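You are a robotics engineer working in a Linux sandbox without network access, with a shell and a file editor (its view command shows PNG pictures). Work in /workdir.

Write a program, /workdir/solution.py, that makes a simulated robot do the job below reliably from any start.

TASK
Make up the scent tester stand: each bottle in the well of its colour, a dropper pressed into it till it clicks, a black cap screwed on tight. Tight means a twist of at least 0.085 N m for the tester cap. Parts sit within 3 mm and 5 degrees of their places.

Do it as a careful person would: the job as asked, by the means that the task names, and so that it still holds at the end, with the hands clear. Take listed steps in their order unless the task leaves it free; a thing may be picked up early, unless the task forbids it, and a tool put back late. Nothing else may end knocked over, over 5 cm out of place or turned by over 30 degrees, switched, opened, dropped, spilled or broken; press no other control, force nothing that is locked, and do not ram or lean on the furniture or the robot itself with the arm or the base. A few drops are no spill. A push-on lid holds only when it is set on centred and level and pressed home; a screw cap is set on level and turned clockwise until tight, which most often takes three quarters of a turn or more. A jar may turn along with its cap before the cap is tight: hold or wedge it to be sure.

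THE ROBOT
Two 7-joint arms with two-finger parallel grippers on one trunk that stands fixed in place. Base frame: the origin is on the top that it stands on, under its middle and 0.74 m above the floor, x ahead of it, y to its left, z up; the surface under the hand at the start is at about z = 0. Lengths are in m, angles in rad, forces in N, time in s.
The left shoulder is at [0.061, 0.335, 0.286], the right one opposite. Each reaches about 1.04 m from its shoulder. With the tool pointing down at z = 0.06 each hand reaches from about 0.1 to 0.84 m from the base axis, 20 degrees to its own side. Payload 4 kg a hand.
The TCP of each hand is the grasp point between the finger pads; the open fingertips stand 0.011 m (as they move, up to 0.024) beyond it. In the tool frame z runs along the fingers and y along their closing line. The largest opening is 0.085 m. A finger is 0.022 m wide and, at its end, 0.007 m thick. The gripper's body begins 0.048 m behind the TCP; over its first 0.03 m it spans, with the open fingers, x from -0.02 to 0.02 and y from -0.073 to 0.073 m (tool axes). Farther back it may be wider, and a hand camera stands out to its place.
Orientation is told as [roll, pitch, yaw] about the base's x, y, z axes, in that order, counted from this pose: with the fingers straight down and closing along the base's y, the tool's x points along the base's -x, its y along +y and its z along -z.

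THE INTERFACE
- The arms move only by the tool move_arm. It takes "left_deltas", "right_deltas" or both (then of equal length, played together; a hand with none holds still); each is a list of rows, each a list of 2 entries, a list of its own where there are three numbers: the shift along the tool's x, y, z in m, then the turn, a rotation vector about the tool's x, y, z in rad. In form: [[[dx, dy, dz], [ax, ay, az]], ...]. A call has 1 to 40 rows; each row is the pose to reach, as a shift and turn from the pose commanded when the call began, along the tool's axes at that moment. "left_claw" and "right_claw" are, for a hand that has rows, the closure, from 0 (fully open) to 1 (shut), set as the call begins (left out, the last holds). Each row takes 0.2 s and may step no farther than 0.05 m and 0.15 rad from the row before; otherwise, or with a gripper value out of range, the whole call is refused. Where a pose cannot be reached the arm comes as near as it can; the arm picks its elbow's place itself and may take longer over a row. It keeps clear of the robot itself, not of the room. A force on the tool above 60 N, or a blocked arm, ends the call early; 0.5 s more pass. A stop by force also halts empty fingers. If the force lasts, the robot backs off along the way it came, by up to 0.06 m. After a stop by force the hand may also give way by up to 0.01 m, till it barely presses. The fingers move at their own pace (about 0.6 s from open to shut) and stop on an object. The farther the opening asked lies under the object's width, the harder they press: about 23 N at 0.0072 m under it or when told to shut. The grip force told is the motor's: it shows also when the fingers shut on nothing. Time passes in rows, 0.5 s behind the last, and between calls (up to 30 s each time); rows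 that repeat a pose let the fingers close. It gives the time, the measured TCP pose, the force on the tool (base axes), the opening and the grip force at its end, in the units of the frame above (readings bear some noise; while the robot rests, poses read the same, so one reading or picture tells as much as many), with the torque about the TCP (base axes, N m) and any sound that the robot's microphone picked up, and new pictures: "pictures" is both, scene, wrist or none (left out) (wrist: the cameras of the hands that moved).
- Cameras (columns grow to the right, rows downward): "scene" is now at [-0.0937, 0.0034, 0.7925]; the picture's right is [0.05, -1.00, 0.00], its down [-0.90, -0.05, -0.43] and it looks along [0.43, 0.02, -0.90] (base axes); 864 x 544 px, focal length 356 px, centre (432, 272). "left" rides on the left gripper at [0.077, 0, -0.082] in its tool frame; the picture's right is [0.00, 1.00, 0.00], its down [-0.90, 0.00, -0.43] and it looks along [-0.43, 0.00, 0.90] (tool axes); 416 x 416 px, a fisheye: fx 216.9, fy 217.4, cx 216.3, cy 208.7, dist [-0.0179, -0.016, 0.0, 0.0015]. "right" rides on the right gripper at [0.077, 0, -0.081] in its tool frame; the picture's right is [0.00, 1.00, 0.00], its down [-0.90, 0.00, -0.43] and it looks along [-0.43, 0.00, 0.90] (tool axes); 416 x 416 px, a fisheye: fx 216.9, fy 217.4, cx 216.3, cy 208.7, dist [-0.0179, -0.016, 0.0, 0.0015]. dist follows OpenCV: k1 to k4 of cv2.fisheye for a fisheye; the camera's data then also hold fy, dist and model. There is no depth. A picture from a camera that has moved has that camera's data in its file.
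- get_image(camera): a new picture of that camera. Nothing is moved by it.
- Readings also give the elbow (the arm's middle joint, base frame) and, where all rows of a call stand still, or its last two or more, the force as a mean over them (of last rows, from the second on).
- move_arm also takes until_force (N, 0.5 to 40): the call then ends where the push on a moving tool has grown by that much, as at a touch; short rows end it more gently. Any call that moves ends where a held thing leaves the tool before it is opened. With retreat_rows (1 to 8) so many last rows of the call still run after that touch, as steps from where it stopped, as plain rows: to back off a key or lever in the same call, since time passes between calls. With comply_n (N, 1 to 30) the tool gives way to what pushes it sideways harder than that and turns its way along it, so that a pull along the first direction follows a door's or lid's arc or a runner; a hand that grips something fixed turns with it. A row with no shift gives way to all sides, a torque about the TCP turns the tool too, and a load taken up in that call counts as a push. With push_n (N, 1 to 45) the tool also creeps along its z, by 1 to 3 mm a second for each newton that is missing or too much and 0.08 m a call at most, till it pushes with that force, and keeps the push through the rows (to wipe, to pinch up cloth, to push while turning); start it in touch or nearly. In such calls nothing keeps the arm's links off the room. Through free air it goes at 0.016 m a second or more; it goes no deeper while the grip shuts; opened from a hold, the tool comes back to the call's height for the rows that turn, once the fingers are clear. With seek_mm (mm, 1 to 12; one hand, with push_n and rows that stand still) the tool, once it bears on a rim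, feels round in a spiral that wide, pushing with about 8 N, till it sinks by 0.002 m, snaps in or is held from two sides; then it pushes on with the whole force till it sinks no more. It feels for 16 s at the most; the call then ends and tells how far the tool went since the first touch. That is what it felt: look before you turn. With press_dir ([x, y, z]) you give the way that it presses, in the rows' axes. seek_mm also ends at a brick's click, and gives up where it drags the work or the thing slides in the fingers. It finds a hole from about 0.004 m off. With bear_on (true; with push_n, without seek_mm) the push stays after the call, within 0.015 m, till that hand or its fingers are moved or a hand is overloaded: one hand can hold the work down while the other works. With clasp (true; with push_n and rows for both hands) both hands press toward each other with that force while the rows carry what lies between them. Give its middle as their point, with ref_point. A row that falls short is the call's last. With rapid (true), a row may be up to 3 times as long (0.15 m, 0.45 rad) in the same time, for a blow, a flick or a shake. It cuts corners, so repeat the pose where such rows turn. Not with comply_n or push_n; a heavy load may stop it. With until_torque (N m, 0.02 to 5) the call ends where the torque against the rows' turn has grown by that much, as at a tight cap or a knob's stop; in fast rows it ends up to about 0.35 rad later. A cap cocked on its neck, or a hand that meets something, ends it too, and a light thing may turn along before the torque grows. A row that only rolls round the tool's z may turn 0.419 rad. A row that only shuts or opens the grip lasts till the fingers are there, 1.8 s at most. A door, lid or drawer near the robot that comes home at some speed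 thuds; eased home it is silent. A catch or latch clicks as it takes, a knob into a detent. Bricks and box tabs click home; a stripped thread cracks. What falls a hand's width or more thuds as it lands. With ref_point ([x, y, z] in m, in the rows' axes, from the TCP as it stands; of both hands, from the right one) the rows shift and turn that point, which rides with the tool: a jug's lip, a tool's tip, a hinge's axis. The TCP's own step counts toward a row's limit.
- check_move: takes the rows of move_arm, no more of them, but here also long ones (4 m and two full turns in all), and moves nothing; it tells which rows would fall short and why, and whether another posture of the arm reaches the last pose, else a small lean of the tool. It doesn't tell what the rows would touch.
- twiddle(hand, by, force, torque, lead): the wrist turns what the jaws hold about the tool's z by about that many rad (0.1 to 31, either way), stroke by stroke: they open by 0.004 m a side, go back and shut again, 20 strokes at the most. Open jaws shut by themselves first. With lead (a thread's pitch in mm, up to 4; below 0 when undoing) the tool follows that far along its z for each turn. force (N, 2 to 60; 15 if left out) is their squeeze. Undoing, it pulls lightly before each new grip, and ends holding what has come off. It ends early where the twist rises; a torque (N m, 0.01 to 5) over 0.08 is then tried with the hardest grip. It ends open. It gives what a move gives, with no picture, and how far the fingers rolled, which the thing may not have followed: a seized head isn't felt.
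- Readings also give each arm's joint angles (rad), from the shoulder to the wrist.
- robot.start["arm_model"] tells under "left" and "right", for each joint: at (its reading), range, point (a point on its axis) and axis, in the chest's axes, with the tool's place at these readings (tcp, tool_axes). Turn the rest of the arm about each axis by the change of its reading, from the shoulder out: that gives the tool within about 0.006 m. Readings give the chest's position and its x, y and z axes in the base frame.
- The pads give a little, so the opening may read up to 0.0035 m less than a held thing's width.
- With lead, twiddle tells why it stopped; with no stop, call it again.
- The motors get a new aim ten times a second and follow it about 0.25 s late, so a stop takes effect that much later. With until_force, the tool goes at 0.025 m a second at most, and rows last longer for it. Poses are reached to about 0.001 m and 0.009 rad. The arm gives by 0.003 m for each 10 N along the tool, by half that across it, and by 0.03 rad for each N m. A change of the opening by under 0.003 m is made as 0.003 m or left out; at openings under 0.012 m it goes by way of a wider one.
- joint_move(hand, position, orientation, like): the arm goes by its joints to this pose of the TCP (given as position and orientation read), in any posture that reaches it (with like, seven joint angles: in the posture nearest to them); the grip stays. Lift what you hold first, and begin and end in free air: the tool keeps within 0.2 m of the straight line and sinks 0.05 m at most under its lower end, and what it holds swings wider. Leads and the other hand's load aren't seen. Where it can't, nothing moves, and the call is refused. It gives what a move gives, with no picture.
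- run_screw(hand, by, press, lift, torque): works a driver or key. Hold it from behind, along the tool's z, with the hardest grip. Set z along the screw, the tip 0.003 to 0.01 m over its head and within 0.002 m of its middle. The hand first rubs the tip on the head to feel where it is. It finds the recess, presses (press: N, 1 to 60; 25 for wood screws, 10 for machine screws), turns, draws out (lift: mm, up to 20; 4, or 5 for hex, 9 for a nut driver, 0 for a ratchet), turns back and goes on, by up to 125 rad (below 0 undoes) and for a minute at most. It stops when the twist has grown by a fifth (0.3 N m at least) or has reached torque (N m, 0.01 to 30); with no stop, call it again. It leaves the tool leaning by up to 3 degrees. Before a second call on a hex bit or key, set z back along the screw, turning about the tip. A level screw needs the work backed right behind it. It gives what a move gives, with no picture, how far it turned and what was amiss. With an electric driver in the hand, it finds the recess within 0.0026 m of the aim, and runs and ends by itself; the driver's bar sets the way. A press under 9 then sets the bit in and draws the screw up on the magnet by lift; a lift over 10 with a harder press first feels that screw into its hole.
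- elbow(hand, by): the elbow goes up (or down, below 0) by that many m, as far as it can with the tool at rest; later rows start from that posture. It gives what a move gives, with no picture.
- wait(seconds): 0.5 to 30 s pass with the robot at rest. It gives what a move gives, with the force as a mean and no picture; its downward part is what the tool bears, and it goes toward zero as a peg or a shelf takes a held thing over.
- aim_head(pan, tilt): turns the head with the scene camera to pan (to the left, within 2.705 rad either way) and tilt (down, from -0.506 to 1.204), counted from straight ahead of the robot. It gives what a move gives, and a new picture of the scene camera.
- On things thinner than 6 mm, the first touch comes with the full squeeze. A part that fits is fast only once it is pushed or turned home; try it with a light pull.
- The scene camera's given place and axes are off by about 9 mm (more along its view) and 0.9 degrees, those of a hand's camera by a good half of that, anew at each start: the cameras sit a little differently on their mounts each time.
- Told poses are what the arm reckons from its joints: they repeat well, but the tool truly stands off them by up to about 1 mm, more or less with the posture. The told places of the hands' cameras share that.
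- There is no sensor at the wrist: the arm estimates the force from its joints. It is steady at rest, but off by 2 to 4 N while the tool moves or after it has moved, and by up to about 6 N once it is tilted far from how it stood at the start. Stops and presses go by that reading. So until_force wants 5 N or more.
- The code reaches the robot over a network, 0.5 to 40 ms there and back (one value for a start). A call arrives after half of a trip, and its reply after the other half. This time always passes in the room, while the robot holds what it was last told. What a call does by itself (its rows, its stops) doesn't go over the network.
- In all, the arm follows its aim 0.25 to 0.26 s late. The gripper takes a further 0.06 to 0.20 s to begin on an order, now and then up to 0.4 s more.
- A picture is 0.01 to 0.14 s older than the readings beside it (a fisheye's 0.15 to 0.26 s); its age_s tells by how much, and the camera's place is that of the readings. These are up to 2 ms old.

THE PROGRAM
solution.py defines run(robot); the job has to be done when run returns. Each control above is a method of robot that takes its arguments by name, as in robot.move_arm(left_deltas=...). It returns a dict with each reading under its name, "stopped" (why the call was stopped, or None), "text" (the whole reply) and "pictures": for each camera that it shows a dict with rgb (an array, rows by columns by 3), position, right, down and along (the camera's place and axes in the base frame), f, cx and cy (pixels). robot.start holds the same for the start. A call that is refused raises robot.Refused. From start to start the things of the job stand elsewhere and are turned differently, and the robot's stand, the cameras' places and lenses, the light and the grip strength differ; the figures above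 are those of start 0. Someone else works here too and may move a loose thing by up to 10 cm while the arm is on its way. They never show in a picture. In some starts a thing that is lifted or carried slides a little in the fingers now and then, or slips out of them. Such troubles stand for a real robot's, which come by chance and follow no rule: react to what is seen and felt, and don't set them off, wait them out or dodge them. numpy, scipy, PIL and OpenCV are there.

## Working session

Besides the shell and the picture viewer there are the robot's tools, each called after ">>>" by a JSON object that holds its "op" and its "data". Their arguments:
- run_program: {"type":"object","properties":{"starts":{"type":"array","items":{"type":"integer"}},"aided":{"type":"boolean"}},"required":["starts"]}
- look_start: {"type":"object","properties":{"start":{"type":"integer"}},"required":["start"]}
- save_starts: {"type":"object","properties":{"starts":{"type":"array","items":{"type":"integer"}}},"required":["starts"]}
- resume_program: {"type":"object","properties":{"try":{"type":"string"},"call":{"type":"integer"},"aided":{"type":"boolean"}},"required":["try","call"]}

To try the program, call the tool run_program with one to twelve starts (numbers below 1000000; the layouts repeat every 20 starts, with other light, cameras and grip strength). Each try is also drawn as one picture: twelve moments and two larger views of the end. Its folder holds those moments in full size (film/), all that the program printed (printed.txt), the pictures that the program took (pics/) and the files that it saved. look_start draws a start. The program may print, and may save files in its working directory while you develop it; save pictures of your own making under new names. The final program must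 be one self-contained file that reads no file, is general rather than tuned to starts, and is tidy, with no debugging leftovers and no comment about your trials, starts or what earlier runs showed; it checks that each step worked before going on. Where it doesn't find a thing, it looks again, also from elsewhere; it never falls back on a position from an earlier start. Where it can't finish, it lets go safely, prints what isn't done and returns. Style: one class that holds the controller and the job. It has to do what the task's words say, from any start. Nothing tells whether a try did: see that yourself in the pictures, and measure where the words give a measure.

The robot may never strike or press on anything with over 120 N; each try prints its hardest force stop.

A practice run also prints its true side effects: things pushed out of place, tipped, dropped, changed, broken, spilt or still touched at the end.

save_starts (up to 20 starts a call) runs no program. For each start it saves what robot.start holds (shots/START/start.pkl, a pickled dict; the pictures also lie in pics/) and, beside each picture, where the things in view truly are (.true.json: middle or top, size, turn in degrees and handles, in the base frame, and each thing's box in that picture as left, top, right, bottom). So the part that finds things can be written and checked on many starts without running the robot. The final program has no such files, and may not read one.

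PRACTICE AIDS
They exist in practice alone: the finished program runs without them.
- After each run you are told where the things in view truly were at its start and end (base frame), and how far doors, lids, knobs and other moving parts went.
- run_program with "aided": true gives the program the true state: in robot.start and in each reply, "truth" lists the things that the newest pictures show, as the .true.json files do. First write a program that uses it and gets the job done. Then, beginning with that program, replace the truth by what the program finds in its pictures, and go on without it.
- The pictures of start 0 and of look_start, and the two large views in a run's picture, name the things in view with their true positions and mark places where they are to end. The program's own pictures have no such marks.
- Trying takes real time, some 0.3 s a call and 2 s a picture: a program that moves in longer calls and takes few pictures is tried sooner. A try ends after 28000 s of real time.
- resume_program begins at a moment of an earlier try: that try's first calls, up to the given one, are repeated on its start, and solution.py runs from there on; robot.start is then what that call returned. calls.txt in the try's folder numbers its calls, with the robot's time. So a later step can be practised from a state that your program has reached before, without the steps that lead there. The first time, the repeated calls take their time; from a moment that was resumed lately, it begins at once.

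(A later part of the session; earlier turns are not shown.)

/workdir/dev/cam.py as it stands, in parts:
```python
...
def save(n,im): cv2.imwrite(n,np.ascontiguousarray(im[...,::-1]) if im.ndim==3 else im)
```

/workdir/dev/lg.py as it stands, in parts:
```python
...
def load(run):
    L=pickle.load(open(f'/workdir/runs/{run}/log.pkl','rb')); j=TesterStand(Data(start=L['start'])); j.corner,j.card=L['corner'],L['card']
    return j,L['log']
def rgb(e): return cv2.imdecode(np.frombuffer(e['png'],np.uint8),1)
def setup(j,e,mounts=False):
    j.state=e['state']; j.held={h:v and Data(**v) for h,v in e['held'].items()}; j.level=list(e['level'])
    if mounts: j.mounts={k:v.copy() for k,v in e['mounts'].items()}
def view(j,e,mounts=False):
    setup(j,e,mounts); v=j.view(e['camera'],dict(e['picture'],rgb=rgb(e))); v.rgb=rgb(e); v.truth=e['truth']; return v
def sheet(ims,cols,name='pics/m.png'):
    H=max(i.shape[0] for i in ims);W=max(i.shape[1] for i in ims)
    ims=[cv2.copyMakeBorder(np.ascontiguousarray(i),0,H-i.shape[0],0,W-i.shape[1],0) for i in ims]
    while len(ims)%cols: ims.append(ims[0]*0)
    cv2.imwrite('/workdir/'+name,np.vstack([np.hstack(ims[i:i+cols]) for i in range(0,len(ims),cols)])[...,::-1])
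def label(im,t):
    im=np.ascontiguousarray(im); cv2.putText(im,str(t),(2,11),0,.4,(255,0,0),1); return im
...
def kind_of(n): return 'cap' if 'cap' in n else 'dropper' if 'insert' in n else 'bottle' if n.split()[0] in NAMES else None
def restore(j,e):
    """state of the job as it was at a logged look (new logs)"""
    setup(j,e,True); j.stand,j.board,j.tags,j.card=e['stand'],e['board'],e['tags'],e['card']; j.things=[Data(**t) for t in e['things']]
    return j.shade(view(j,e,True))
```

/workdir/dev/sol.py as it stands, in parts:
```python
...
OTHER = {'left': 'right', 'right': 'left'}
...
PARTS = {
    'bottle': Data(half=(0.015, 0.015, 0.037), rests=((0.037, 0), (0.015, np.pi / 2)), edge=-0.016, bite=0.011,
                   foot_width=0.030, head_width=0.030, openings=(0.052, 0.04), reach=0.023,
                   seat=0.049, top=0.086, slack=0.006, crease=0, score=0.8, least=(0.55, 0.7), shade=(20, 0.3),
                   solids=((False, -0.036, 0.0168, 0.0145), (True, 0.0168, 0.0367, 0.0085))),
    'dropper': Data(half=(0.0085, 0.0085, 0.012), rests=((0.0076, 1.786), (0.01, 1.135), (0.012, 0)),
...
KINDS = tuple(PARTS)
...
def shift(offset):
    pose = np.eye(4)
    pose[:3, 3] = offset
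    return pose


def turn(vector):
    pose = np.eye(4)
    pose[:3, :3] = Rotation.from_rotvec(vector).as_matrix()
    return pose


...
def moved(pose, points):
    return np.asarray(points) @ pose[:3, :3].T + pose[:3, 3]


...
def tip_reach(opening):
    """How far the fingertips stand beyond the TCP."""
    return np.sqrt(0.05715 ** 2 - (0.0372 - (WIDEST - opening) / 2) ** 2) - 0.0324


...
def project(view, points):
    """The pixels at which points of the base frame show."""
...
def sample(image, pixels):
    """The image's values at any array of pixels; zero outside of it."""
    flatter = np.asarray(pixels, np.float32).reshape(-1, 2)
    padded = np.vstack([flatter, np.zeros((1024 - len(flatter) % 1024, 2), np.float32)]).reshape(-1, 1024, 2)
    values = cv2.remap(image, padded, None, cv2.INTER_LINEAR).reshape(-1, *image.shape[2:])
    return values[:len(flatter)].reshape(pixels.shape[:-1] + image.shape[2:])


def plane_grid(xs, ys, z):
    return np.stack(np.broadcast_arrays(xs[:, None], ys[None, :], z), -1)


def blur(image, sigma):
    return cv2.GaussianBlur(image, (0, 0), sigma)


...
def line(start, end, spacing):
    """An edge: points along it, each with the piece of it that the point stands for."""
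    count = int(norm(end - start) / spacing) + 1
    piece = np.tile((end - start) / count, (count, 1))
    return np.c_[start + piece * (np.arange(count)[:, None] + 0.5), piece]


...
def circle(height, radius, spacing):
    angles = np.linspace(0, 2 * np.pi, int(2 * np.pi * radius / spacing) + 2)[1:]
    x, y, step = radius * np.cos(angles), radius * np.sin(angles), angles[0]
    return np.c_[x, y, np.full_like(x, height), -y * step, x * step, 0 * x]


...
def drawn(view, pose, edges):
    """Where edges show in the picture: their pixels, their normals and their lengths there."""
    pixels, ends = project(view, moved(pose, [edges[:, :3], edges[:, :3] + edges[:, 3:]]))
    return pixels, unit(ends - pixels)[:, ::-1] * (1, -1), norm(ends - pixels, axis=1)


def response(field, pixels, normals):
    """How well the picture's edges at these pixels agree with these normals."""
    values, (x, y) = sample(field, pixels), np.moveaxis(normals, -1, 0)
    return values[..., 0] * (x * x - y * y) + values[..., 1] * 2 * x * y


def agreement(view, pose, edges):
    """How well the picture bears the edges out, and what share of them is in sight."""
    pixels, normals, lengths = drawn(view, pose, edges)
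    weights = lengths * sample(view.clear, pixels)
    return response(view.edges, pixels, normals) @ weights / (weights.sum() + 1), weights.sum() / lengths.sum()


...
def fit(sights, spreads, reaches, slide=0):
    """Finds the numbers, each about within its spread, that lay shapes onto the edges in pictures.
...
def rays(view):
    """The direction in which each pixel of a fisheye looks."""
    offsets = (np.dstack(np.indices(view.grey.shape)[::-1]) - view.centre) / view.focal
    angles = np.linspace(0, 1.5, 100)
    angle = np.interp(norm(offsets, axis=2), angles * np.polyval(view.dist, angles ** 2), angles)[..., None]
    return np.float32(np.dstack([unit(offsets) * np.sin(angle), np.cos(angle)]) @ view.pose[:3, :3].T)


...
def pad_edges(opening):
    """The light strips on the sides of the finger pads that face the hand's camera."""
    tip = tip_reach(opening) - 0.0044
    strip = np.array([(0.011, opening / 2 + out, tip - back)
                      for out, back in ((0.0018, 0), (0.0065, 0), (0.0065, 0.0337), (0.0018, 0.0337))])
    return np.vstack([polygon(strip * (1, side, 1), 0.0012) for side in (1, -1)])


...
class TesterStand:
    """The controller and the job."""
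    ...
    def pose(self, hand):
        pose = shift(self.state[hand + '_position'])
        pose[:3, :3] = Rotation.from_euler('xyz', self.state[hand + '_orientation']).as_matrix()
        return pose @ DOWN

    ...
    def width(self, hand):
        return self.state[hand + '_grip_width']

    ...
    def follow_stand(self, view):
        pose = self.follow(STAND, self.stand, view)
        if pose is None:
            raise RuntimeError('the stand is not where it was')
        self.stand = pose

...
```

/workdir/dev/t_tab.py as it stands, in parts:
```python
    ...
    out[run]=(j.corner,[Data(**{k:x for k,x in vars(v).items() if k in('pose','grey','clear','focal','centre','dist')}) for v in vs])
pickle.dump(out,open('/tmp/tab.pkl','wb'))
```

View /workdir/pics/m.png

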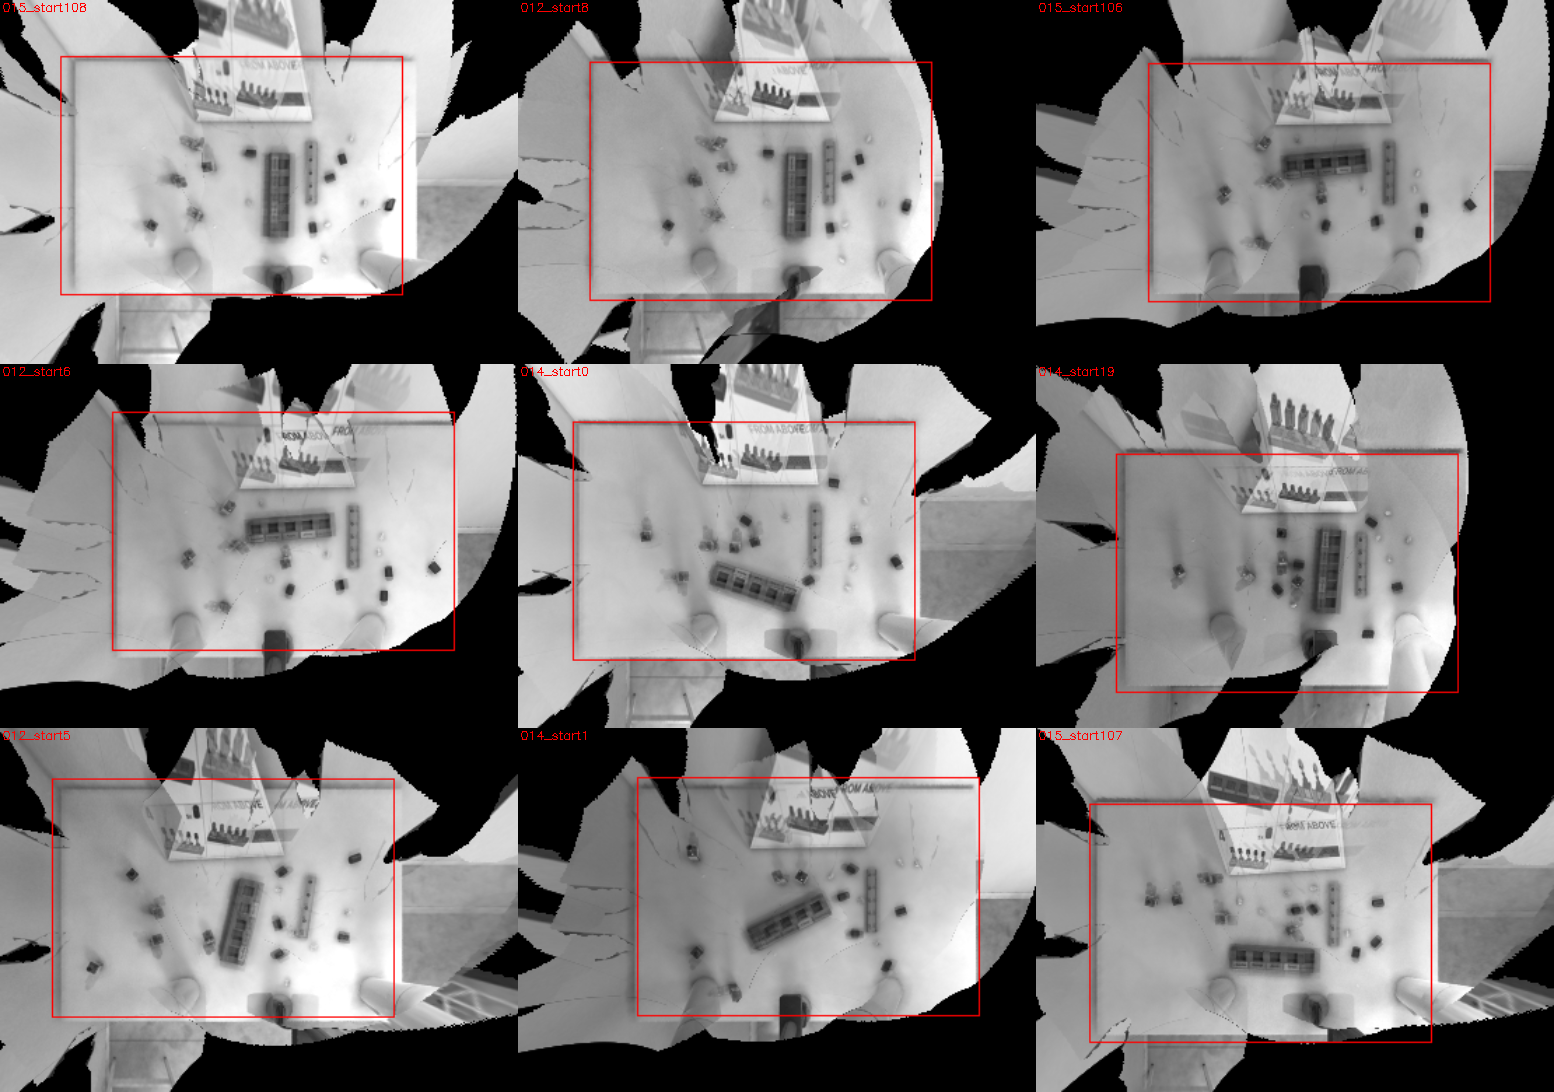

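```bash
cd /workdir/dev; cat > t_tab3.py <<'E'
from lg import *
D=pickle.load(open('/tmp/tab.pkl','rb'))
def edge(vs,axis,place,along,sign=-1,absolute=False):
    across=place+np.arange(-0.08,0.08,0.002)
    g=plane_grid(across,along,0) if axis==0 else plane_grid(along,across,0).swapaxes(0,1)
    T=0;W=1e-6
    for v in vs:
        px=project(v,g); w=(sample(cv2.erode(np.float32(v.clear),np.ones((5,5))),px).min(0)>.99)/norm(g[40]-v.pose[:3,3],axis=1)**4
        d=np.gradient(sample(blur(v.grey,.7),px),axis=0)
        d=np.abs(d) if absolute else sign*d
        T=T+(d/0.03).clip(-1,1)@w; W=W+w.sum()
    p=T/W; k=p.argmax(); second=p[np.abs(np.arange(len(p))-k)>8].max()
    return across[k],p[k],second
for run,(corner,vs) in D.items():
    b,l=corner; mid=l-.61
    ys=mid+np.r_[np.arange(-.55,-.33,.01),np.arange(.33,.55,.01)]; xs=np.arange(0.0,b-.1,.01)
    B=edge(vs,0,b,ys); Lf=edge(vs,1,l,xs); R=edge(vs,1,l-1.22,xs,absolute=True); F=edge(vs,0,b-.85,ys,absolute=True)
    print(run,np.round(corner,3),'back %.3f %.2f %.2f'%B,'left %.3f %.2f %.2f'%Lf,'right %.3f %.2f %.2f'%R,'front %.3f %.2f %.2f'%F,'size %.3f %.3f'%(B[0]-F[0],Lf[0]-R[0]))
E
OMP_NUM_THREADS=1 python3 t_tab3.py
```

```text
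014_start0 [0.79 0.8 ] back 0.776 0.96 0.13 left 0.780 0.98 0.30 right -0.440 0.89 0.31 front -0.048 0.95 0.63 size 0.824 1.220
014_start1 [0.82 0.57] back 0.776 0.96 0.16 left 0.578 0.98 0.27 right -0.638 0.79 0.18 front -0.050 1.00 0.21 size 0.826 1.216
012_start2 [0.81  0.685] back 0.776 1.00 0.15 left 0.677 0.99 0.25 right -0.541 0.91 0.17 front -0.048 0.92 0.54 size 0.824 1.218
015_start102 [0.795 0.71 ] back 0.777 0.96 0.18 left 0.678 1.00 0.25 right -0.542 0.98 0.19 front -0.047 0.68 0.39 size 0.824 1.220
012_start3 [0.795 0.665] back 0.775 0.98 0.19 left 0.679 1.00 0.24 right -0.539 0.98 0.21 front -0.049 0.93 0.59 size 0.824 1.218
015_start103 [0.79 0.67] back 0.778 0.96 0.21 left 0.678 0.99 0.24 right -0.538 0.91 0.21 front -0.050 0.93 0.60 size 0.828 1.216
012_start4 [0.78  0.705] back 0.778 0.99 0.21 left 0.677 0.99 0.28 right -0.539 0.97 0.22 front -0.048 0.63 0.35 size 0.826 1.216
015_start104 [0.775 0.67 ] back 0.777 0.97 0.20 left 0.678 0.98 0.26 right -0.540 0.93 0.23 front -0.051 0.94 0.52 size 0.828 1.218
012_start5 [0.815 0.81 ] back 0.777 0.98 0.19 left 0.780 0.99 0.34 right -0.438 0.87 0.20 front -0.051 0.93 0.63 size 0.828 1.218
015_start105 [0.79  0.785] back 0.778 0.94 0.21 left 0.779 0.99 0.35 right -0.439 0.94 0.23 front -0.048 0.99 0.75 size 0.826 1.218
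012_start6 [0.825 0.595] back 0.775 0.82 0.15 left 0.579 0.99 0.26 right -0.637 0.88 0.23 front -0.053 1.00 0.18 size 0.828 1.216
015_start106 [0.77  0.595] back 0.774 0.86 0.16 left 0.579 0.98 0.27 right -0.639 0.72 0.26 front -0.052 0.80 0.23 size 0.826 1.218
012_start7 [0.74 0.79] back 0.726 0.96 0.14 left 0.778 0.97 0.28 right -0.442 0.87 0.20 front -0.098 0.93 0.59 size 0.824 1.220
015_start107 [0.725 0.805] back 0.727 0.96 0.14 left 0.779 0.98 0.29 right -0.439 0.91 0.22 front -0.097 0.93 0.49 size 0.824 1.218
012_start8 [0.775 0.74 ] back 0.775 0.86 0.19 left 0.730 0.99 0.29 right -0.490 0.50 0.14 front -0.051 1.00 0.67 size 0.826 1.220
015_start108 [0.795 0.78 ] back 0.779 0.99 0.25 left 0.730 0.99 0.32 right -0.490 0.82 0.20 front -0.053 0.92 0.50 size 0.832 1.220
012_start9 [0.775 0.69 ] back 0.777 0.99 0.15 left 0.678 0.99 0.26 right -0.538 0.96 0.21 front -0.051 0.97 0.48 size 0.828 1.216
015_start109 [0.795 0.67 ] back 0.777 0.99 0.22 left 0.678 0.98 0.27 right -0.540 0.99 0.24 front -0.049 0.97 0.54 size 0.826 1.218
014_start10 [0.69 0.69] back 0.676 0.97 0.16 left 0.678 0.98 0.27 right -0.540 0.86 0.18 front -0.150 0.93 0.19 size 0.826 1.218
014_start11 [0.78 0.67] back 0.776 0.99 0.15 left 0.678 0.96 0.23 right -0.540 0.93 0.23 front -0.048 0.89 0.52 size 0.824 1.218
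014_start12 [0.795 0.685] back 0.777 0.98 0.15 left 0.679 1.00 0.31 right -0.539 1.00 0.18 front -0.049 0.95 0.52 size 0.826 1.218
014_start13 [0.78 0.67] back 0.780 0.94 0.20 left 0.678 0.97 0.26 right -0.538 0.98 0.23 front -0.050 0.86 0.51 size 0.830 1.216
014_start14 [0.79  0.775] back 0.780 0.97 0.30 left 0.779 0.98 0.35 right -0.439 0.99 0.19 front -0.050 0.94 0.64 size 0.830 1.218
014_start15 [0.765 0.695] back 0.775 1.00 0.17 left 0.677 0.95 0.23 right -0.605 0.00 0.00 front -0.051 0.89 0.37 size 0.826 1.282
014_start16 [0.775 0.71 ] back 0.779 0.99 0.20 left 0.676 0.99 0.25 right -0.542 0.99 0.21 front -0.049 0.74 0.34 size 0.828 1.218
014_start17 [0.775 0.695] back 0.775 1.00 0.14 left 0.681 1.00 0.30 right -0.541 0.98 0.18 front -0.049 0.98 0.53 size 0.824 1.222
014_start18 [0.81  0.605] back 0.780 0.94 0.22 left 0.577 0.98 0.22 right -0.639 0.94 0.18 front -0.050 0.98 0.50 size 0.830 1.216
014_start19 [0.675 0.71 ] back 0.677 0.94 0.19 left 0.680 0.99 0.29 right -0.538 0.63 0.07 front -0.151 0.83 0.15 size 0.828 1.218
```

```bash
cd /workdir/dev; cat > t_x.py <<'E'
from lg import *
G=pickle.load(open('/tmp/grips.pkl','rb'))
G=[s for s in G if sum(v['tag']=='hand_over' for v in s['views'])==4]
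pickle.dump([dict(s,views=[v for v in s['views'] if v['tag']!='pick']) for s in G],open('/tmp/hos.pkl','wb'))
print(len(G),[(k,sum(s['kind']==k for s in G)) for k in KINDS])
E
OMP_NUM_THREADS=1 python3 t_x.py; cat > t_x2.py <<'E'
from lg import *
G=pickle.load(open('/tmp/hos.pkl','rb')); ims=[]
for n in map(int,sys.argv[1:]):
    s=G[n]; j=TesterStand(Data(start=s['start'])); j.corner=s['corner']; row=[]
    for e in s['views'][:4]:
        v=restore(j,e); h=e['hand']; pose=j.pose(h)@j.held[h].offset; o=OTHER[e['camera']]
        r=70; sc=3; px=project(v,(pose[:3,3]+moved(j.pose(o),(0,0,.01)))/2).round()
        crop=cv2.resize(cv2.getRectSubPix(rgb(e),(2*r,2*r),tuple(px-.5)),None,fx=sc,fy=sc,interpolation=cv2.INTER_CUBIC); org=px-r
        crop=np.uint8(255*(crop/255.)**.7)
        for P in (j.pose(o),j.pose(o)@turn(np.pi*Z)):
            for q in drawn(v,P,pad_edges(j.width(o)))[0][::3]: cv2.circle(crop,tuple(np.int32((q-org+.5)*sc)),1,(255,0,0),-1)
        ims.append(label(crop,f"{n} {s['run']} {s['kind']} {e['index']} {e['camera']}"))
sheet(ims,4)
E
OMP_NUM_THREADS=1 python3 - <<'E'
import pickle
G=pickle.load(open('/tmp/hos.pkl','rb'))
print([(i,s['kind'][0],round(s['views'][0]['held'][s['views'][0]['hand']]['offset'][0,2])) for i,s in enumerate(G) if '108' in s['run'] or '107' in s['run']])
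E
```

```text
284 [('bottle', 1), ('dropper', 151), ('cap', 132)]
[(252, 'd', 1), (253, 'd', 1), (254, 'd', 1), (255, 'd', 1), (256, 'd', 1), (257, 'd', 1), (258, 'd', 1), (259, 'd', 1), (260, 'c', 1), (261, 'c', 1), (262, 'd', 1), (263, 'd', 1), (264, 'd', 1), (265, 'd', 1), (266, 'd', 1), (267, 'd', 1), (268, 'd', 1), (269, 'd', 1), (270, 'c', 1), (271, 'c', 1), (272, 'c', 1), (273, 'c', 1)]
```

```bash
cd /workdir/dev; OMP_NUM_THREADS=1 python3 t_x2.py 262 253 270
```

```text
(no output)
```

View /workdir/pics/m.png

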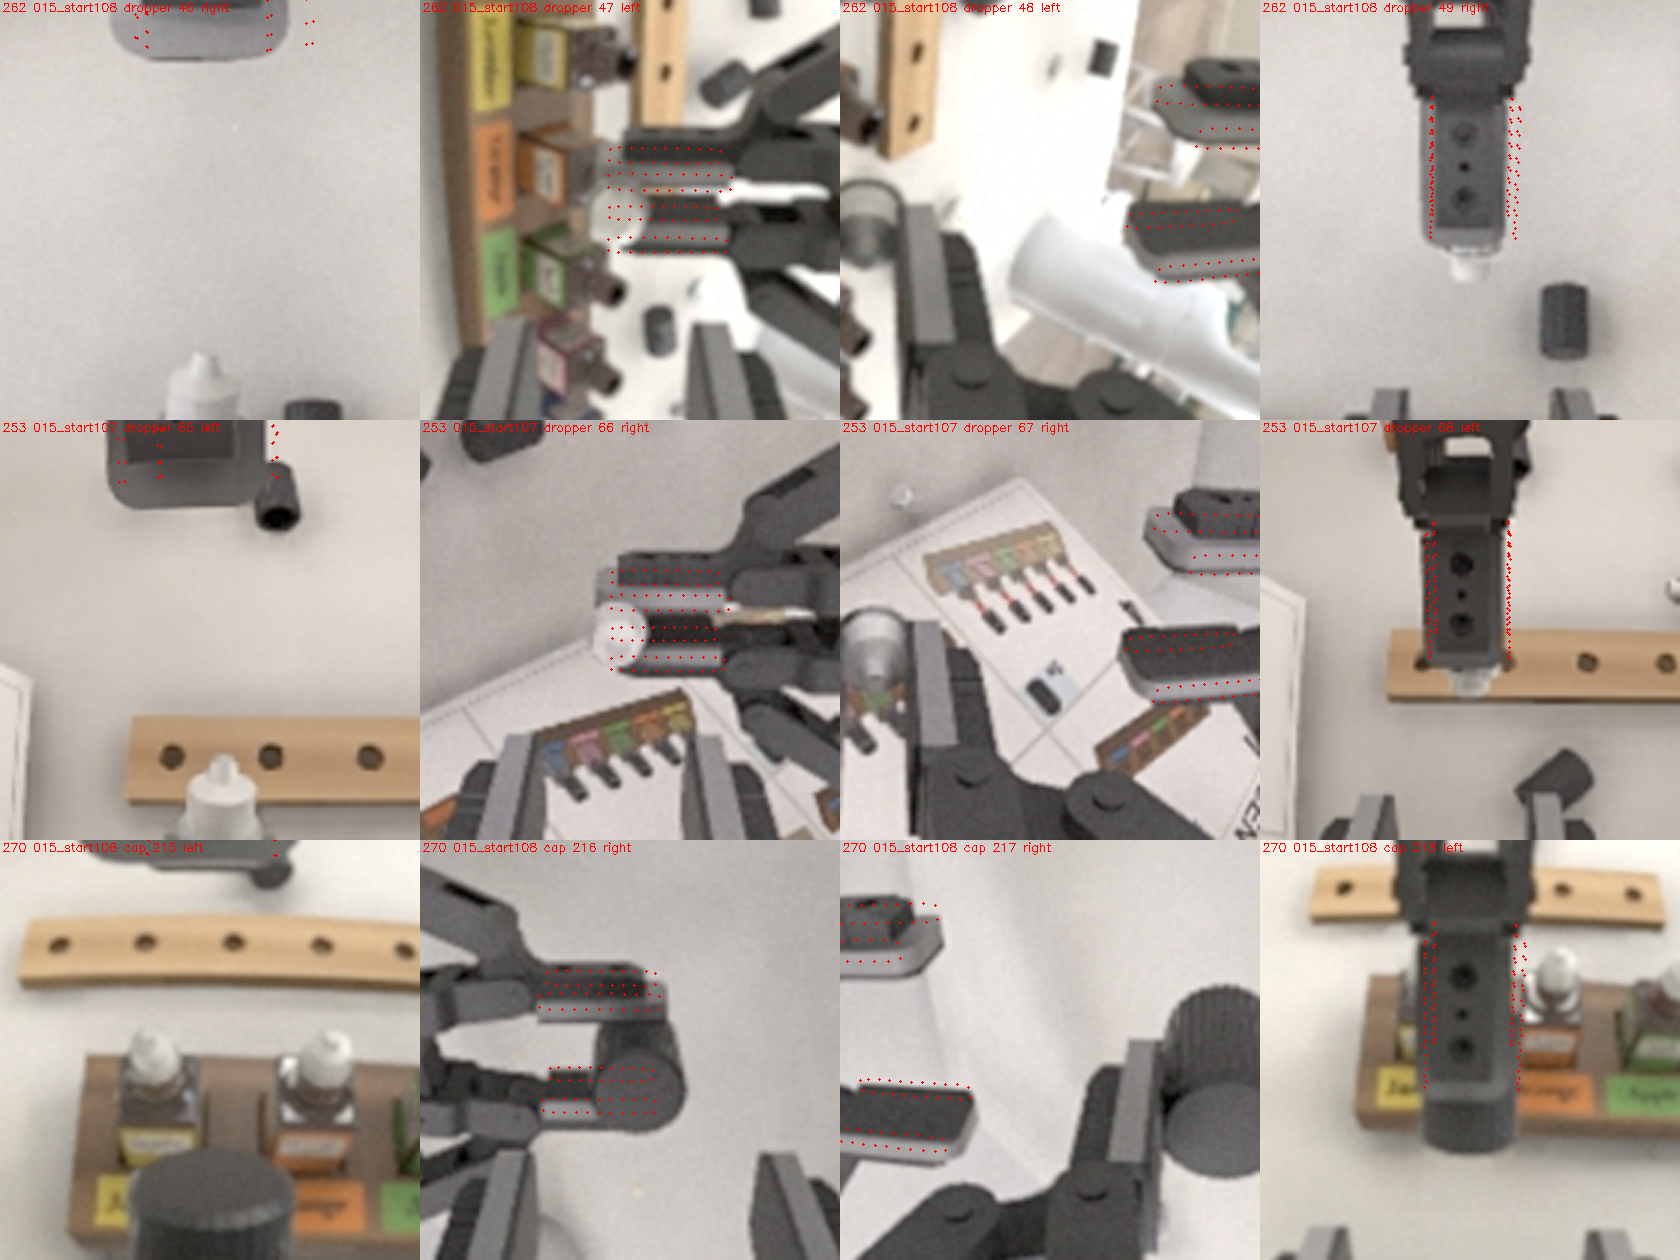

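```bash
cd /workdir/dev; cat > t_y.py <<'E'
# ideal offsets (that would give zero miss) for every hand-over followed by a line-up
from lg import *
G=pickle.load(open('/tmp/hos.pkl','rb')); out=[]
for n,s in enumerate(G):
    j=TesterStand(Data(start=s['start'])); j.corner=s['corner']
    lu=[e for e in s['views'] if e['tag']=='line_up'][:2]
    s['ideal']=None
    if len(lu)<2 or lu[1]['true'] is None or s['kind']=='bottle': continue
    e=lu[1]; v=restore(j,e); h=e['hand']; held=j.held[h]
    j.look_at=lambda *a,**k: []
    try: j.follow_stand(v)
    except Exception as x: print(n,x); continue
    seat=j.seat(held.well,0)[:3,3]
    b=min([t for t in e['truth'] if kind_of(t['name'])=='bottle'],key=lambda t:norm(np.array(t['centre'])[:2]-seat[:2]))
    d=np.r_[seat[:2]-np.array(b['centre'])[:2],0]
    s['ideal']=moved(inv(j.pose(h)),e['true']+d)-(0,0,PARTS[s['kind']].reach)
    s['standerr']=d
pickle.dump(G,open('/tmp/hos.pkl','wb'))
for k in KINDS[1:]:
    I=np.array([s['ideal'] for s in G if s['kind']==k and s['ideal'] is not None])*1000
    print(k,len(I),I.mean(0).round(2),I.std(0).round(2),np.abs(I).max(0).round(1))
import collections
R=collections.defaultdict(list)
for s in G:
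    if s['ideal'] is not None: R[s['run']].append(s['kind'][0]+s['views'][2]['hand'][0]+'%.1f/%.1f'%tuple(s['ideal'][[0,2]]*1000))
for r,v in R.items(): print(r,' '.join(v))
E
OMP_NUM_THREADS=1 python3 t_y.py
```

```text
dropper 151 [-0.62  0.59  0.14] [5.14 7.66 0.94] [50.1 56.3  3.4]
cap 132 [-0.2  -0.15 -0.16] [2.93 1.86 0.74] [14.6 11.7  2.3]
012_start2 dl-0.6/-0.2 dl0.1/-0.5 dr-0.9/0.5 dr-0.6/1.0 dl-0.8/1.9 cr-1.8/-1.9 cr-0.2/0.5 cr0.8/-0.4 cl0.5/-0.8 cl0.4/-0.6
012_start3 dr-0.7/1.1 dr-2.2/0.3 dr-2.2/0.2 dl2.4/0.0 dr-2.3/0.2
012_start4 dl-1.0/-0.3 dl0.8/1.5 dr-0.4/-0.6 dr0.6/-0.6 dl0.6/1.2 dl-0.4/-0.6 cl2.5/-0.2 cl1.2/-0.2 cr0.8/-0.4 cr-0.5/-0.3 cr0.8/0.1
012_start5 dr0.1/1.0 dr0.5/0.7 dr0.4/0.3 dr-0.4/0.4 dl0.4/1.1 cr0.4/0.6 cr0.7/0.6 cl0.8/0.1 cl-0.5/0.3 cr-0.1/0.2
012_start6 dr-1.4/1.7 dr-0.6/1.9 dr1.0/-1.0 dr0.7/-0.1 dr0.5/-0.7 cr0.2/-1.4 cr0.3/0.5 cl1.6/-1.1 cr-2.3/0.4 cr0.1/-0.1
012_start7 dr0.2/0.2 dr0.1/0.4 dr0.6/-0.3 dl-0.1/1.6 dr-1.0/0.2 cr-0.6/-0.3 cr0.3/-0.7 cr0.9/-1.0 cr-0.2/-0.4 cr-0.6/-0.5
012_start8 dl0.3/0.3 dl0.8/-1.0 dr-0.3/0.6 dr1.3/-0.1 dr-0.3/0.6 cr0.6/0.0 cr0.3/-0.4 cr0.4/0.2 cr-0.9/-0.8 cr-1.0/0.9
012_start9 dl-0.8/1.1 dl-0.3/1.0 dl0.3/0.9 dl-0.3/-1.0 dl0.2/3.4 cl0.9/0.5 cl-0.0/0.3 cl0.9/0.2 cl-0.6/1.1 cl-0.2/-0.0
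014_start0 dr-1.3/0.1 dr-0.3/0.3 dr0.4/0.7 dl0.9/0.2 dr-0.3/-1.0 dr16.2/-0.8 dr-13.1/-0.1 dr-3.7/-0.3 dl-30.1/0.6 cr-0.3/-0.2 cr-0.5/-1.1 cl1.6/-0.2 cr0.4/-0.3
014_start1 dr0.5/-0.7 dl0.4/0.4 dr0.9/0.1 dl0.5/0.5 dr0.7/-0.4 cr0.2/-0.9 cr-0.3/0.5 cr-1.0/1.2 cr-1.4/1.0 cr-1.1/-0.8
014_start10 dl-0.3/-0.8 dl-0.1/-0.8 dr-0.4/-0.1 dr0.4/-0.4 dr-1.0/-0.5 cr0.6/0.0 cl-0.4/-0.1 cr0.8/-0.4 cl-1.0/-1.2 cl-0.5/-0.6
014_start11 dl-0.7/0.0 dl1.0/-0.5 dr1.0/0.3 dr0.5/0.6 dr-1.5/1.4 cr-0.2/-0.5 cr0.2/-1.0 cr-0.7/-0.1 cr-0.8/-0.0 cr-0.3/1.5
014_start12 dl1.0/-0.6 dl-1.7/0.1 dl-2.1/0.2 dr-0.7/0.6 dr-0.1/1.1 cl0.8/-0.2 cl-0.6/-0.2 cl-0.2/-0.3 cr0.0/-1.3 cr0.5/0.8
014_start13 dl-2.0/-0.4 dr0.1/-0.6 dr-0.1/-0.7 dr-1.1/0.1 dr0.7/-0.1 cr-1.0/-0.6 cr-0.5/-0.1 cr0.5/0.4 cl-1.1/-0.7 cl-0.5/-0.6
014_start14 dl1.3/-0.3 dl-1.2/1.1 dl0.9/1.7 dr0.4/1.0 dr-0.2/0.7 cl-1.1/1.4 cr-0.7/-0.5 cr0.4/-0.5 cr0.5/-0.3 cr-0.5/-0.7
014_start15 dr0.2/0.4 dr0.7/0.4 dr-0.2/-0.3 dr-0.1/0.4 dl-1.0/0.1 cr0.3/0.1 cr-6.1/0.4 cr14.4/-0.2 cr-8.6/0.0 cr12.5/-0.7 cr-13.6/-0.7 cr12.5/0.7 cr0.7/0.7 cr-14.6/-0.0
014_start16 dr-0.9/1.2 dr-0.7/1.6 dr0.3/0.3 dr0.1/0.5 dr1.7/0.4 cr-0.5/0.4 cr-0.1/0.3 cl0.6/-0.4 cr0.4/1.1 cr0.6/1.1
014_start17 dl0.8/0.7 dl1.2/-1.2 dr-0.2/-0.1 dr-0.5/0.5 dl1.5/-1.1 cl1.4/-0.7 cl1.1/-0.3 cl-0.9/-0.4 cl-0.2/-0.2 cr-1.6/0.9
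014_start18 dr-1.0/0.7 dl-0.2/0.9 dl0.1/-0.0 dl1.0/0.6 dr0.6/0.5 cl-1.1/-0.5 cl0.6/-1.0 cr0.5/0.7 cr-0.3/-0.3 cr0.8/-0.1
014_start19 dl-0.1/-0.1 dl-0.8/-0.1 dr1.2/0.0 dl-0.8/-0.3 dl-1.2/0.8 cl-0.9/0.5 cr-0.3/0.8 cl-1.3/0.3 cl-3.1/-1.3
015_start102 dl-0.8/0.5 dl-0.0/0.0 dr-0.0/0.2 dr-0.3/0.6 dr1.0/0.9 cl-1.4/-0.2 cr-1.2/1.0 cr0.2/-0.1 cl-0.3/-0.7 cr-0.0/-0.3
015_start103 dr1.0/-2.5 dr-0.8/-2.6 dr-0.3/-2.1 dl-1.2/-0.9 dl0.4/-1.2 cl-1.0/-1.2 cr1.1/-1.5 cl0.9/-0.7 cl-0.9/-0.9 cr1.4/-2.3
015_start104 dl-1.2/-0.2 dl0.8/-0.0 dr0.1/0.7 dr0.9/0.7 dl0.8/0.6 cl-0.9/-0.2 cl-0.5/0.2 cl-0.5/-0.5 cr-0.1/0.9 cr-0.9/-0.6
015_start105 dr-1.3/-0.1 dr1.1/-0.5 dr-0.7/1.5 dl-0.8/-0.6 dl0.4/-1.2 cr-0.2/0.5 cr0.0/-0.5 cr-0.0/-1.2 cl-0.6/0.8 cr-1.3/0.4
015_start106 dr-1.6/-1.2 dl0.1/-2.1 dl-1.3/-2.3 dr0.7/-2.0 dr0.3/-1.0 cr-0.3/-1.7 cr0.4/-0.7 cr-1.4/-1.2 cr-1.8/-1.3
015_start107 dr-2.9/1.1 dr1.1/0.9 dr-1.3/-0.9 dr-1.7/-0.2 dr-1.3/0.2 dr-50.1/-0.9 dr-0.8/-0.5 dr-0.8/0.5 cr-2.8/-0.7 cr0.1/-0.2
015_start108 dl2.0/1.6 dl3.5/1.8 dr-3.1/0.9 dl3.4/1.9 dl1.7/0.9 dr-1.2/0.5 dl2.2/1.1 dr-3.2/2.0 cr-1.9/1.1 cr-2.0/0.6 cl0.2/1.6 cr-2.0/1.5
015_start109 dl0.3/-0.1 dl-0.7/-0.3 dl-0.4/-0.6 dl-0.8/-0.3 dl1.0/-1.6 cl-0.5/0.1 cl-0.3/-0.3 cl0.0/-0.5 cl0.5/-1.2 cl0.7/-0.4
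```

```bash
cd /workdir/dev; cat > t_y2.py <<'E'
from lg import *
G=pickle.load(open('/tmp/hos.pkl','rb')); out=[]
def back_edges(opening, side):
    tip=tip_reach(opening)
    return np.vstack([line(np.array((x,side*(opening/2+.0065),tip-.036)),np.array((x,side*(opening/2+.0065),tip-.005)),.001) for x in (-.011,.011)])
ims=[]
for n,s in enumerate(G):
    if s['ideal'] is None or abs(s['ideal'][0])>.005: continue
    j=TesterStand(Data(start=s['start'])); j.corner=s['corner']; r=[]
    for e in (s['views'][0],s['views'][3]):
        setup(j,e,True); v=j.view(e['camera'],dict(e['picture'],rgb=rgb(e))); o=OTHER[e['camera']]; T=j.pose(o)
        v.clear=np.float32(rays(v)@v.pose[:3,2]>.4); v.soft=blur(v.edges,1.2)
        eye=moved(inv(T),v.pose[:3,3]); E=back_edges(j.width(o),np.sign(eye[1]))
        tried=[(x,y,0) for x in np.arange(-.006,.0061,.0004) for y in (-.003,0,.003)]
        sc=[]
        for t in tried:
            px,nr,ln=drawn(v,T@shift(t),E); sc.append(response(v.soft,px,nr)@ln/ln.sum())
        st=np.array(tried[np.argmax(sc)])
        num=st+fit([(v,E,lambda m:T@shift(st+m))],(.002,.002,1e-5),(2.5,1.5,1))
        a=agreement(v,T@shift(num),E)
        r+=[num[0]*1000,num[1]*1000*np.sign(eye[1]),a[0],a[1],eye[0]*1000]
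        if e is s['views'][0] and n%24==0:
            im=cv2.resize(rgb(e),None,fx=2,fy=2)[:400,200:640].copy()
            for q in drawn(v,T@shift(num),E)[0][::2]: cv2.circle(im,tuple(np.int32((q+.5)*2-(200,0))),1,(255,0,0),-1)
            ims.append(label(im,f'{n} {np.round(r,2)}'))
    gv=s['views'][0]; flip=gv['held'][gv['hand']]['offset'][0,2]
    out.append([n,s['kind']=='cap',flip,s['ideal'][0]*1000,s['ideal'][2]*1000]+r)
out=np.array(out); np.save('/tmp/y2.npy',out); sheet(ims,4)
np.set_printoptions(suppress=True,precision=2,linewidth=200)
print(np.percentile(out,[0,5,50,95,100],axis=0))
for k in (0,1):
    o=out[out[:,1]==k]
    print(k,'sd',o[:,3].std(),'corr pre',np.corrcoef(o[:,3],o[:,5])[0,1],'res',(o[:,3]+o[:,5]).std(),'post',np.corrcoef(o[:,3],o[:,10])[0,1],(o[:,3]+o[:,10]).std(),'pre-post',(o[:,5]-o[:,10]).std())
E
OMP_NUM_THREADS=1 python3 t_y2.py
```

```text
[[  0.     0.    -1.    -3.73  -2.6   -7.24  -3.35   0.04   0.93  -9.27  -5.22  -4.63   0.24   1.    -9.12]
 [ 13.55   0.    -1.    -1.95  -1.3   -4.99  -2.93   0.13   1.    -6.23  -0.94  -3.82   0.49   1.    -6.7 ]
 [139.5    0.     1.    -0.12  -0.05   0.     0.42   1.29   1.    -0.12   0.02  -1.66   1.06   1.    -0.93]
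 [269.45   1.     1.     1.32   1.49   3.62   1.79   1.62   1.     4.13   1.81   3.78   1.58   1.     4.72]
 [283.     1.     1.     3.49   3.4    6.89   3.13   1.8    1.     8.96   4.5    5.92   1.74   1.     8.3 ]]
0 sd 1.1329910849604738 corr pre -0.4076740451484658 res 1.4564491068216239 post -0.6126478680736488 0.977604964769954 pre-post 1.4069721317134325
1 sd 0.917210256775214 corr pre 0.017524857416101672 res 2.8244553059462936 post -0.12293385700874492 1.2136064463264262 pre-post 2.6789281356501715
```

View /workdir/pics/m.png

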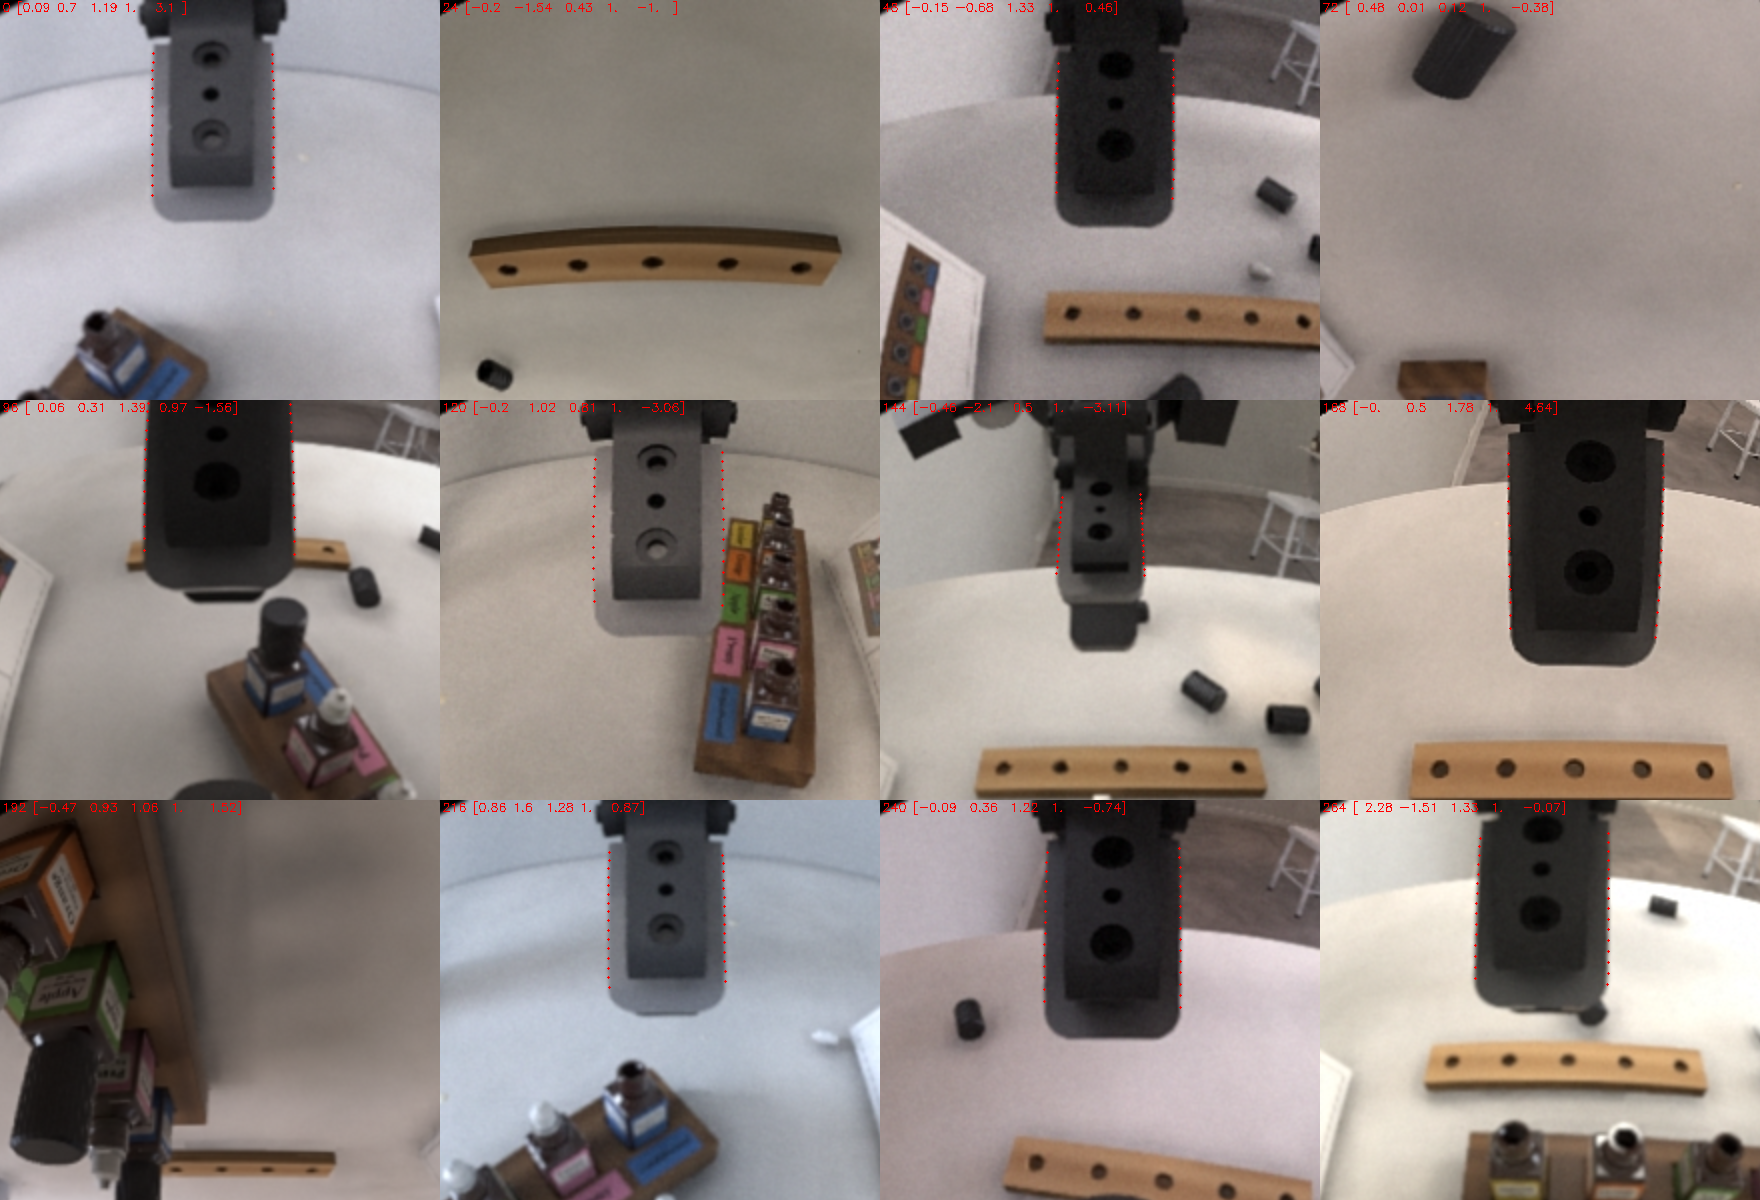

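```bash
cd /workdir/dev; cat > t_y3.py <<'E'
from lg import *
G=pickle.load(open('/tmp/hos.pkl','rb')); out=np.load('/tmp/y2.npy'); act=[]
for r in out:
    s=G[int(r[0])]; j=TesterStand(Data(start=s['start']))
    e=s['views'][1]; setup(j,e); P=j.pose(e['hand'])@j.held[e['hand']].offset
    e=s['views'][2]; setup(j,e); T=j.pose(e['hand']); act.append((inv(T)@P)[:3,3]*1000)
act=np.array(act); np.save('/tmp/act.npy',act)
np.set_printoptions(suppress=True,precision=2,linewidth=200)
for k in (0,1):
  for f in (1,-1):
    m=(out[:,1]==k)&(out[:,2]*f>0); o=out[m]; a=act[m]
    if len(o)<3: print(k,f,len(o)); continue
    y=o[:,3]
    print('cap' if k else 'dropper','flip',f,len(o),'sd %.2f'%y.std(),'act sd %.2f'%a[:,0].std(),'res act %.2f'%(y-a[:,0]).std(),'pre %.2f'%(y-a[:,0]+o[:,5]).std(),'post %.2f'%(y-a[:,0]+o[:,10]).std(),'score pre',np.percentile(o[:,7],[0,10,50]),'post',np.percentile(o[:,12],[0,10,50]))
m=(out[:,2]>0)&(out[:,7]>.6); o=out[m]; a=act[m]
A=np.c_[a[:,0],o[:,5],np.ones(len(o))]; c=np.linalg.lstsq(A,o[:,3],rcond=None)[0]; print(len(o),c,(o[:,3]-A@c).std())
A=np.c_[a[:,0],o[:,10],np.ones(len(o))]; c=np.linalg.lstsq(A,o[:,3],rcond=None)[0]; print(len(o),c,(o[:,3]-A@c).std())
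for r,x in zip(out,act):
    if abs(r[3])>1.9 or (r[2]>0 and abs(r[3]-x[0]+r[5])>1.6): print(G[int(r[0])]['run'],r[:5],'act',x[0].round(1),'pre',r[5:8],'post',r[10:13])
E
OMP_NUM_THREADS=1 python3 t_y3.py
```

```text
dropper flip 1 133 sd 1.16 act sd 0.43 res act 1.15 pre 0.79 post 0.87 score pre [0.5  0.97 1.34] post [0.42 0.77 1.31]
dropper flip -1 14 sd 0.82 act sd 0.38 res act 0.69 pre 3.83 post 1.34 score pre [0.11 0.16 0.35] post [0.32 0.48 0.76]
cap flip 1 83 sd 0.96 act sd 0.45 res act 0.91 pre 1.03 post 0.97 score pre [0.8  1.14 1.33] post [0.32 0.63 1.02]
cap flip -1 42 sd 0.83 act sd 0.48 res act 0.84 pre 4.51 post 1.32 score pre [0.04 0.08 0.17] post [0.24 0.46 0.69]
215 [ 0.76 -0.69 -0.12] 0.8519867225369723
215 [ 0.8  -0.65 -0.13] 0.8531119242247246
012_start3 [11.    0.    1.   -2.21  0.3 ] act 0.6 pre [ 1.65 -0.13  1.61] post [ 1.43 -2.75  1.52]
012_start3 [12.    0.    1.   -2.23  0.22] act 1.2 pre [1.47 0.63 1.63] post [ 1.74 -3.17  1.55]
012_start3 [13.    0.    1.    2.39  0.04] act 0.8 pre [-1.48 -0.01  1.17] post [-5.22 -3.44  0.42]
012_start3 [14.    0.    1.   -2.29  0.16] act 0.4 pre [1.51 0.37 1.5 ] post [ 1.26 -2.5   1.63]
012_start4 [21.    1.    1.    2.52 -0.16] act 0.5 pre [-0.34  0.9   0.83] post [0.3  3.82 0.82]
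012_start6 [43.    1.    1.    1.58 -1.06] act 0.2 pre [0.29 0.86 1.57] post [ 0.14 -1.86  0.71]
012_start6 [44.    1.    1.   -2.29  0.39] act -0.8 pre [-0.45  0.21  1.32] post [-0.93 -2.94  0.72]
014_start0 [84.    0.    1.   -3.73 -0.27] act -0.4 pre [-0.18  0.7   1.47] post [-0.95 -1.88  1.67]
014_start12 [122.     0.     1.    -2.14   0.2 ] act -1.0 pre [0.11 0.46 0.85] post [-0.25 -0.62  1.09]
014_start13 [130.     0.     1.    -1.98  -0.4 ] act -0.3 pre [-0.02 -0.09  1.28] post [-0.13  0.45  0.55]
014_start17 [174.     0.     1.     0.82   0.71] act -0.6 pre [0.28 1.21 1.24] post [ 0.02 -2.04  1.15]
014_start19 [202.     1.    -1.    -3.09  -1.31] act 0.5 pre [-5.9  -0.06  0.62] post [ 0.38 -1.67  1.17]
015_start106 [250.     1.     1.    -1.35  -1.2 ] act 0.1 pre [-0.33  0.83  1.47] post [-0.07  0.02  1.23]
015_start107 [252.     0.     1.    -2.91   1.1 ] act -0.5 pre [1.48 0.6  1.34] post [ 1.93 -3.22  1.67]
015_start107 [260.     1.     1.    -2.8   -0.68] act -0.3 pre [1.21 1.38 1.32] post [1.29 0.38 0.86]
015_start108 [262.     0.     1.     2.04   1.6 ] act 0.4 pre [-3.25 -0.44  1.24] post [-2.71 -3.6   1.45]
015_start108 [263.     0.     1.     3.49   1.78] act -0.2 pre [-3.17 -0.27  1.31] post [-3.04 -1.59  1.48]
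015_start108 [264.     0.     1.    -3.11   0.91] act 0.0 pre [ 2.28 -1.51  1.33] post [ 2.18 -4.02  0.75]
015_start108 [265.     0.     1.     3.39   1.91] act 1.0 pre [-3.5  -0.04  1.29] post [-2.88 -0.73  1.41]
015_start108 [268.     0.     1.     2.18   1.1 ] act -0.5 pre [-3.28  0.12  1.27] post [-2.7  -3.74  1.42]
015_start108 [269.     0.     1.    -3.17   2.  ] act -0.4 pre [ 2.29 -1.67  1.32] post [ 2.07 -3.73  0.79]
015_start108 [270.     1.     1.    -1.94   1.1 ] act 0.7 pre [ 1.93 -0.84  1.3 ] post [ 2.06 -4.62  0.64]
015_start108 [271.     1.     1.    -1.96   0.59] act 0.0 pre [ 2.  -1.   1.3] post [ 2.17 -3.74  0.69]
015_start108 [272.    1.    1.    0.2   1.6] act -0.5 pre [-3.34 -0.59  1.3 ] post [-2.93  2.84  1.24]
015_start108 [273.     1.     1.    -1.97   1.49] act 0.3 pre [ 1.85 -1.    1.28] post [ 2.47 -3.83  0.45]
015_start109 [281.     1.     1.     0.05  -0.5 ] act 0.6 pre [ 4.22 -0.6   0.8 ] post [0.19 3.42 1.13]
015_start109 [282.     1.     1.     0.54  -1.2 ] act 0.3 pre [4.11 2.92 0.83] post [0.55 3.99 1.18]
```

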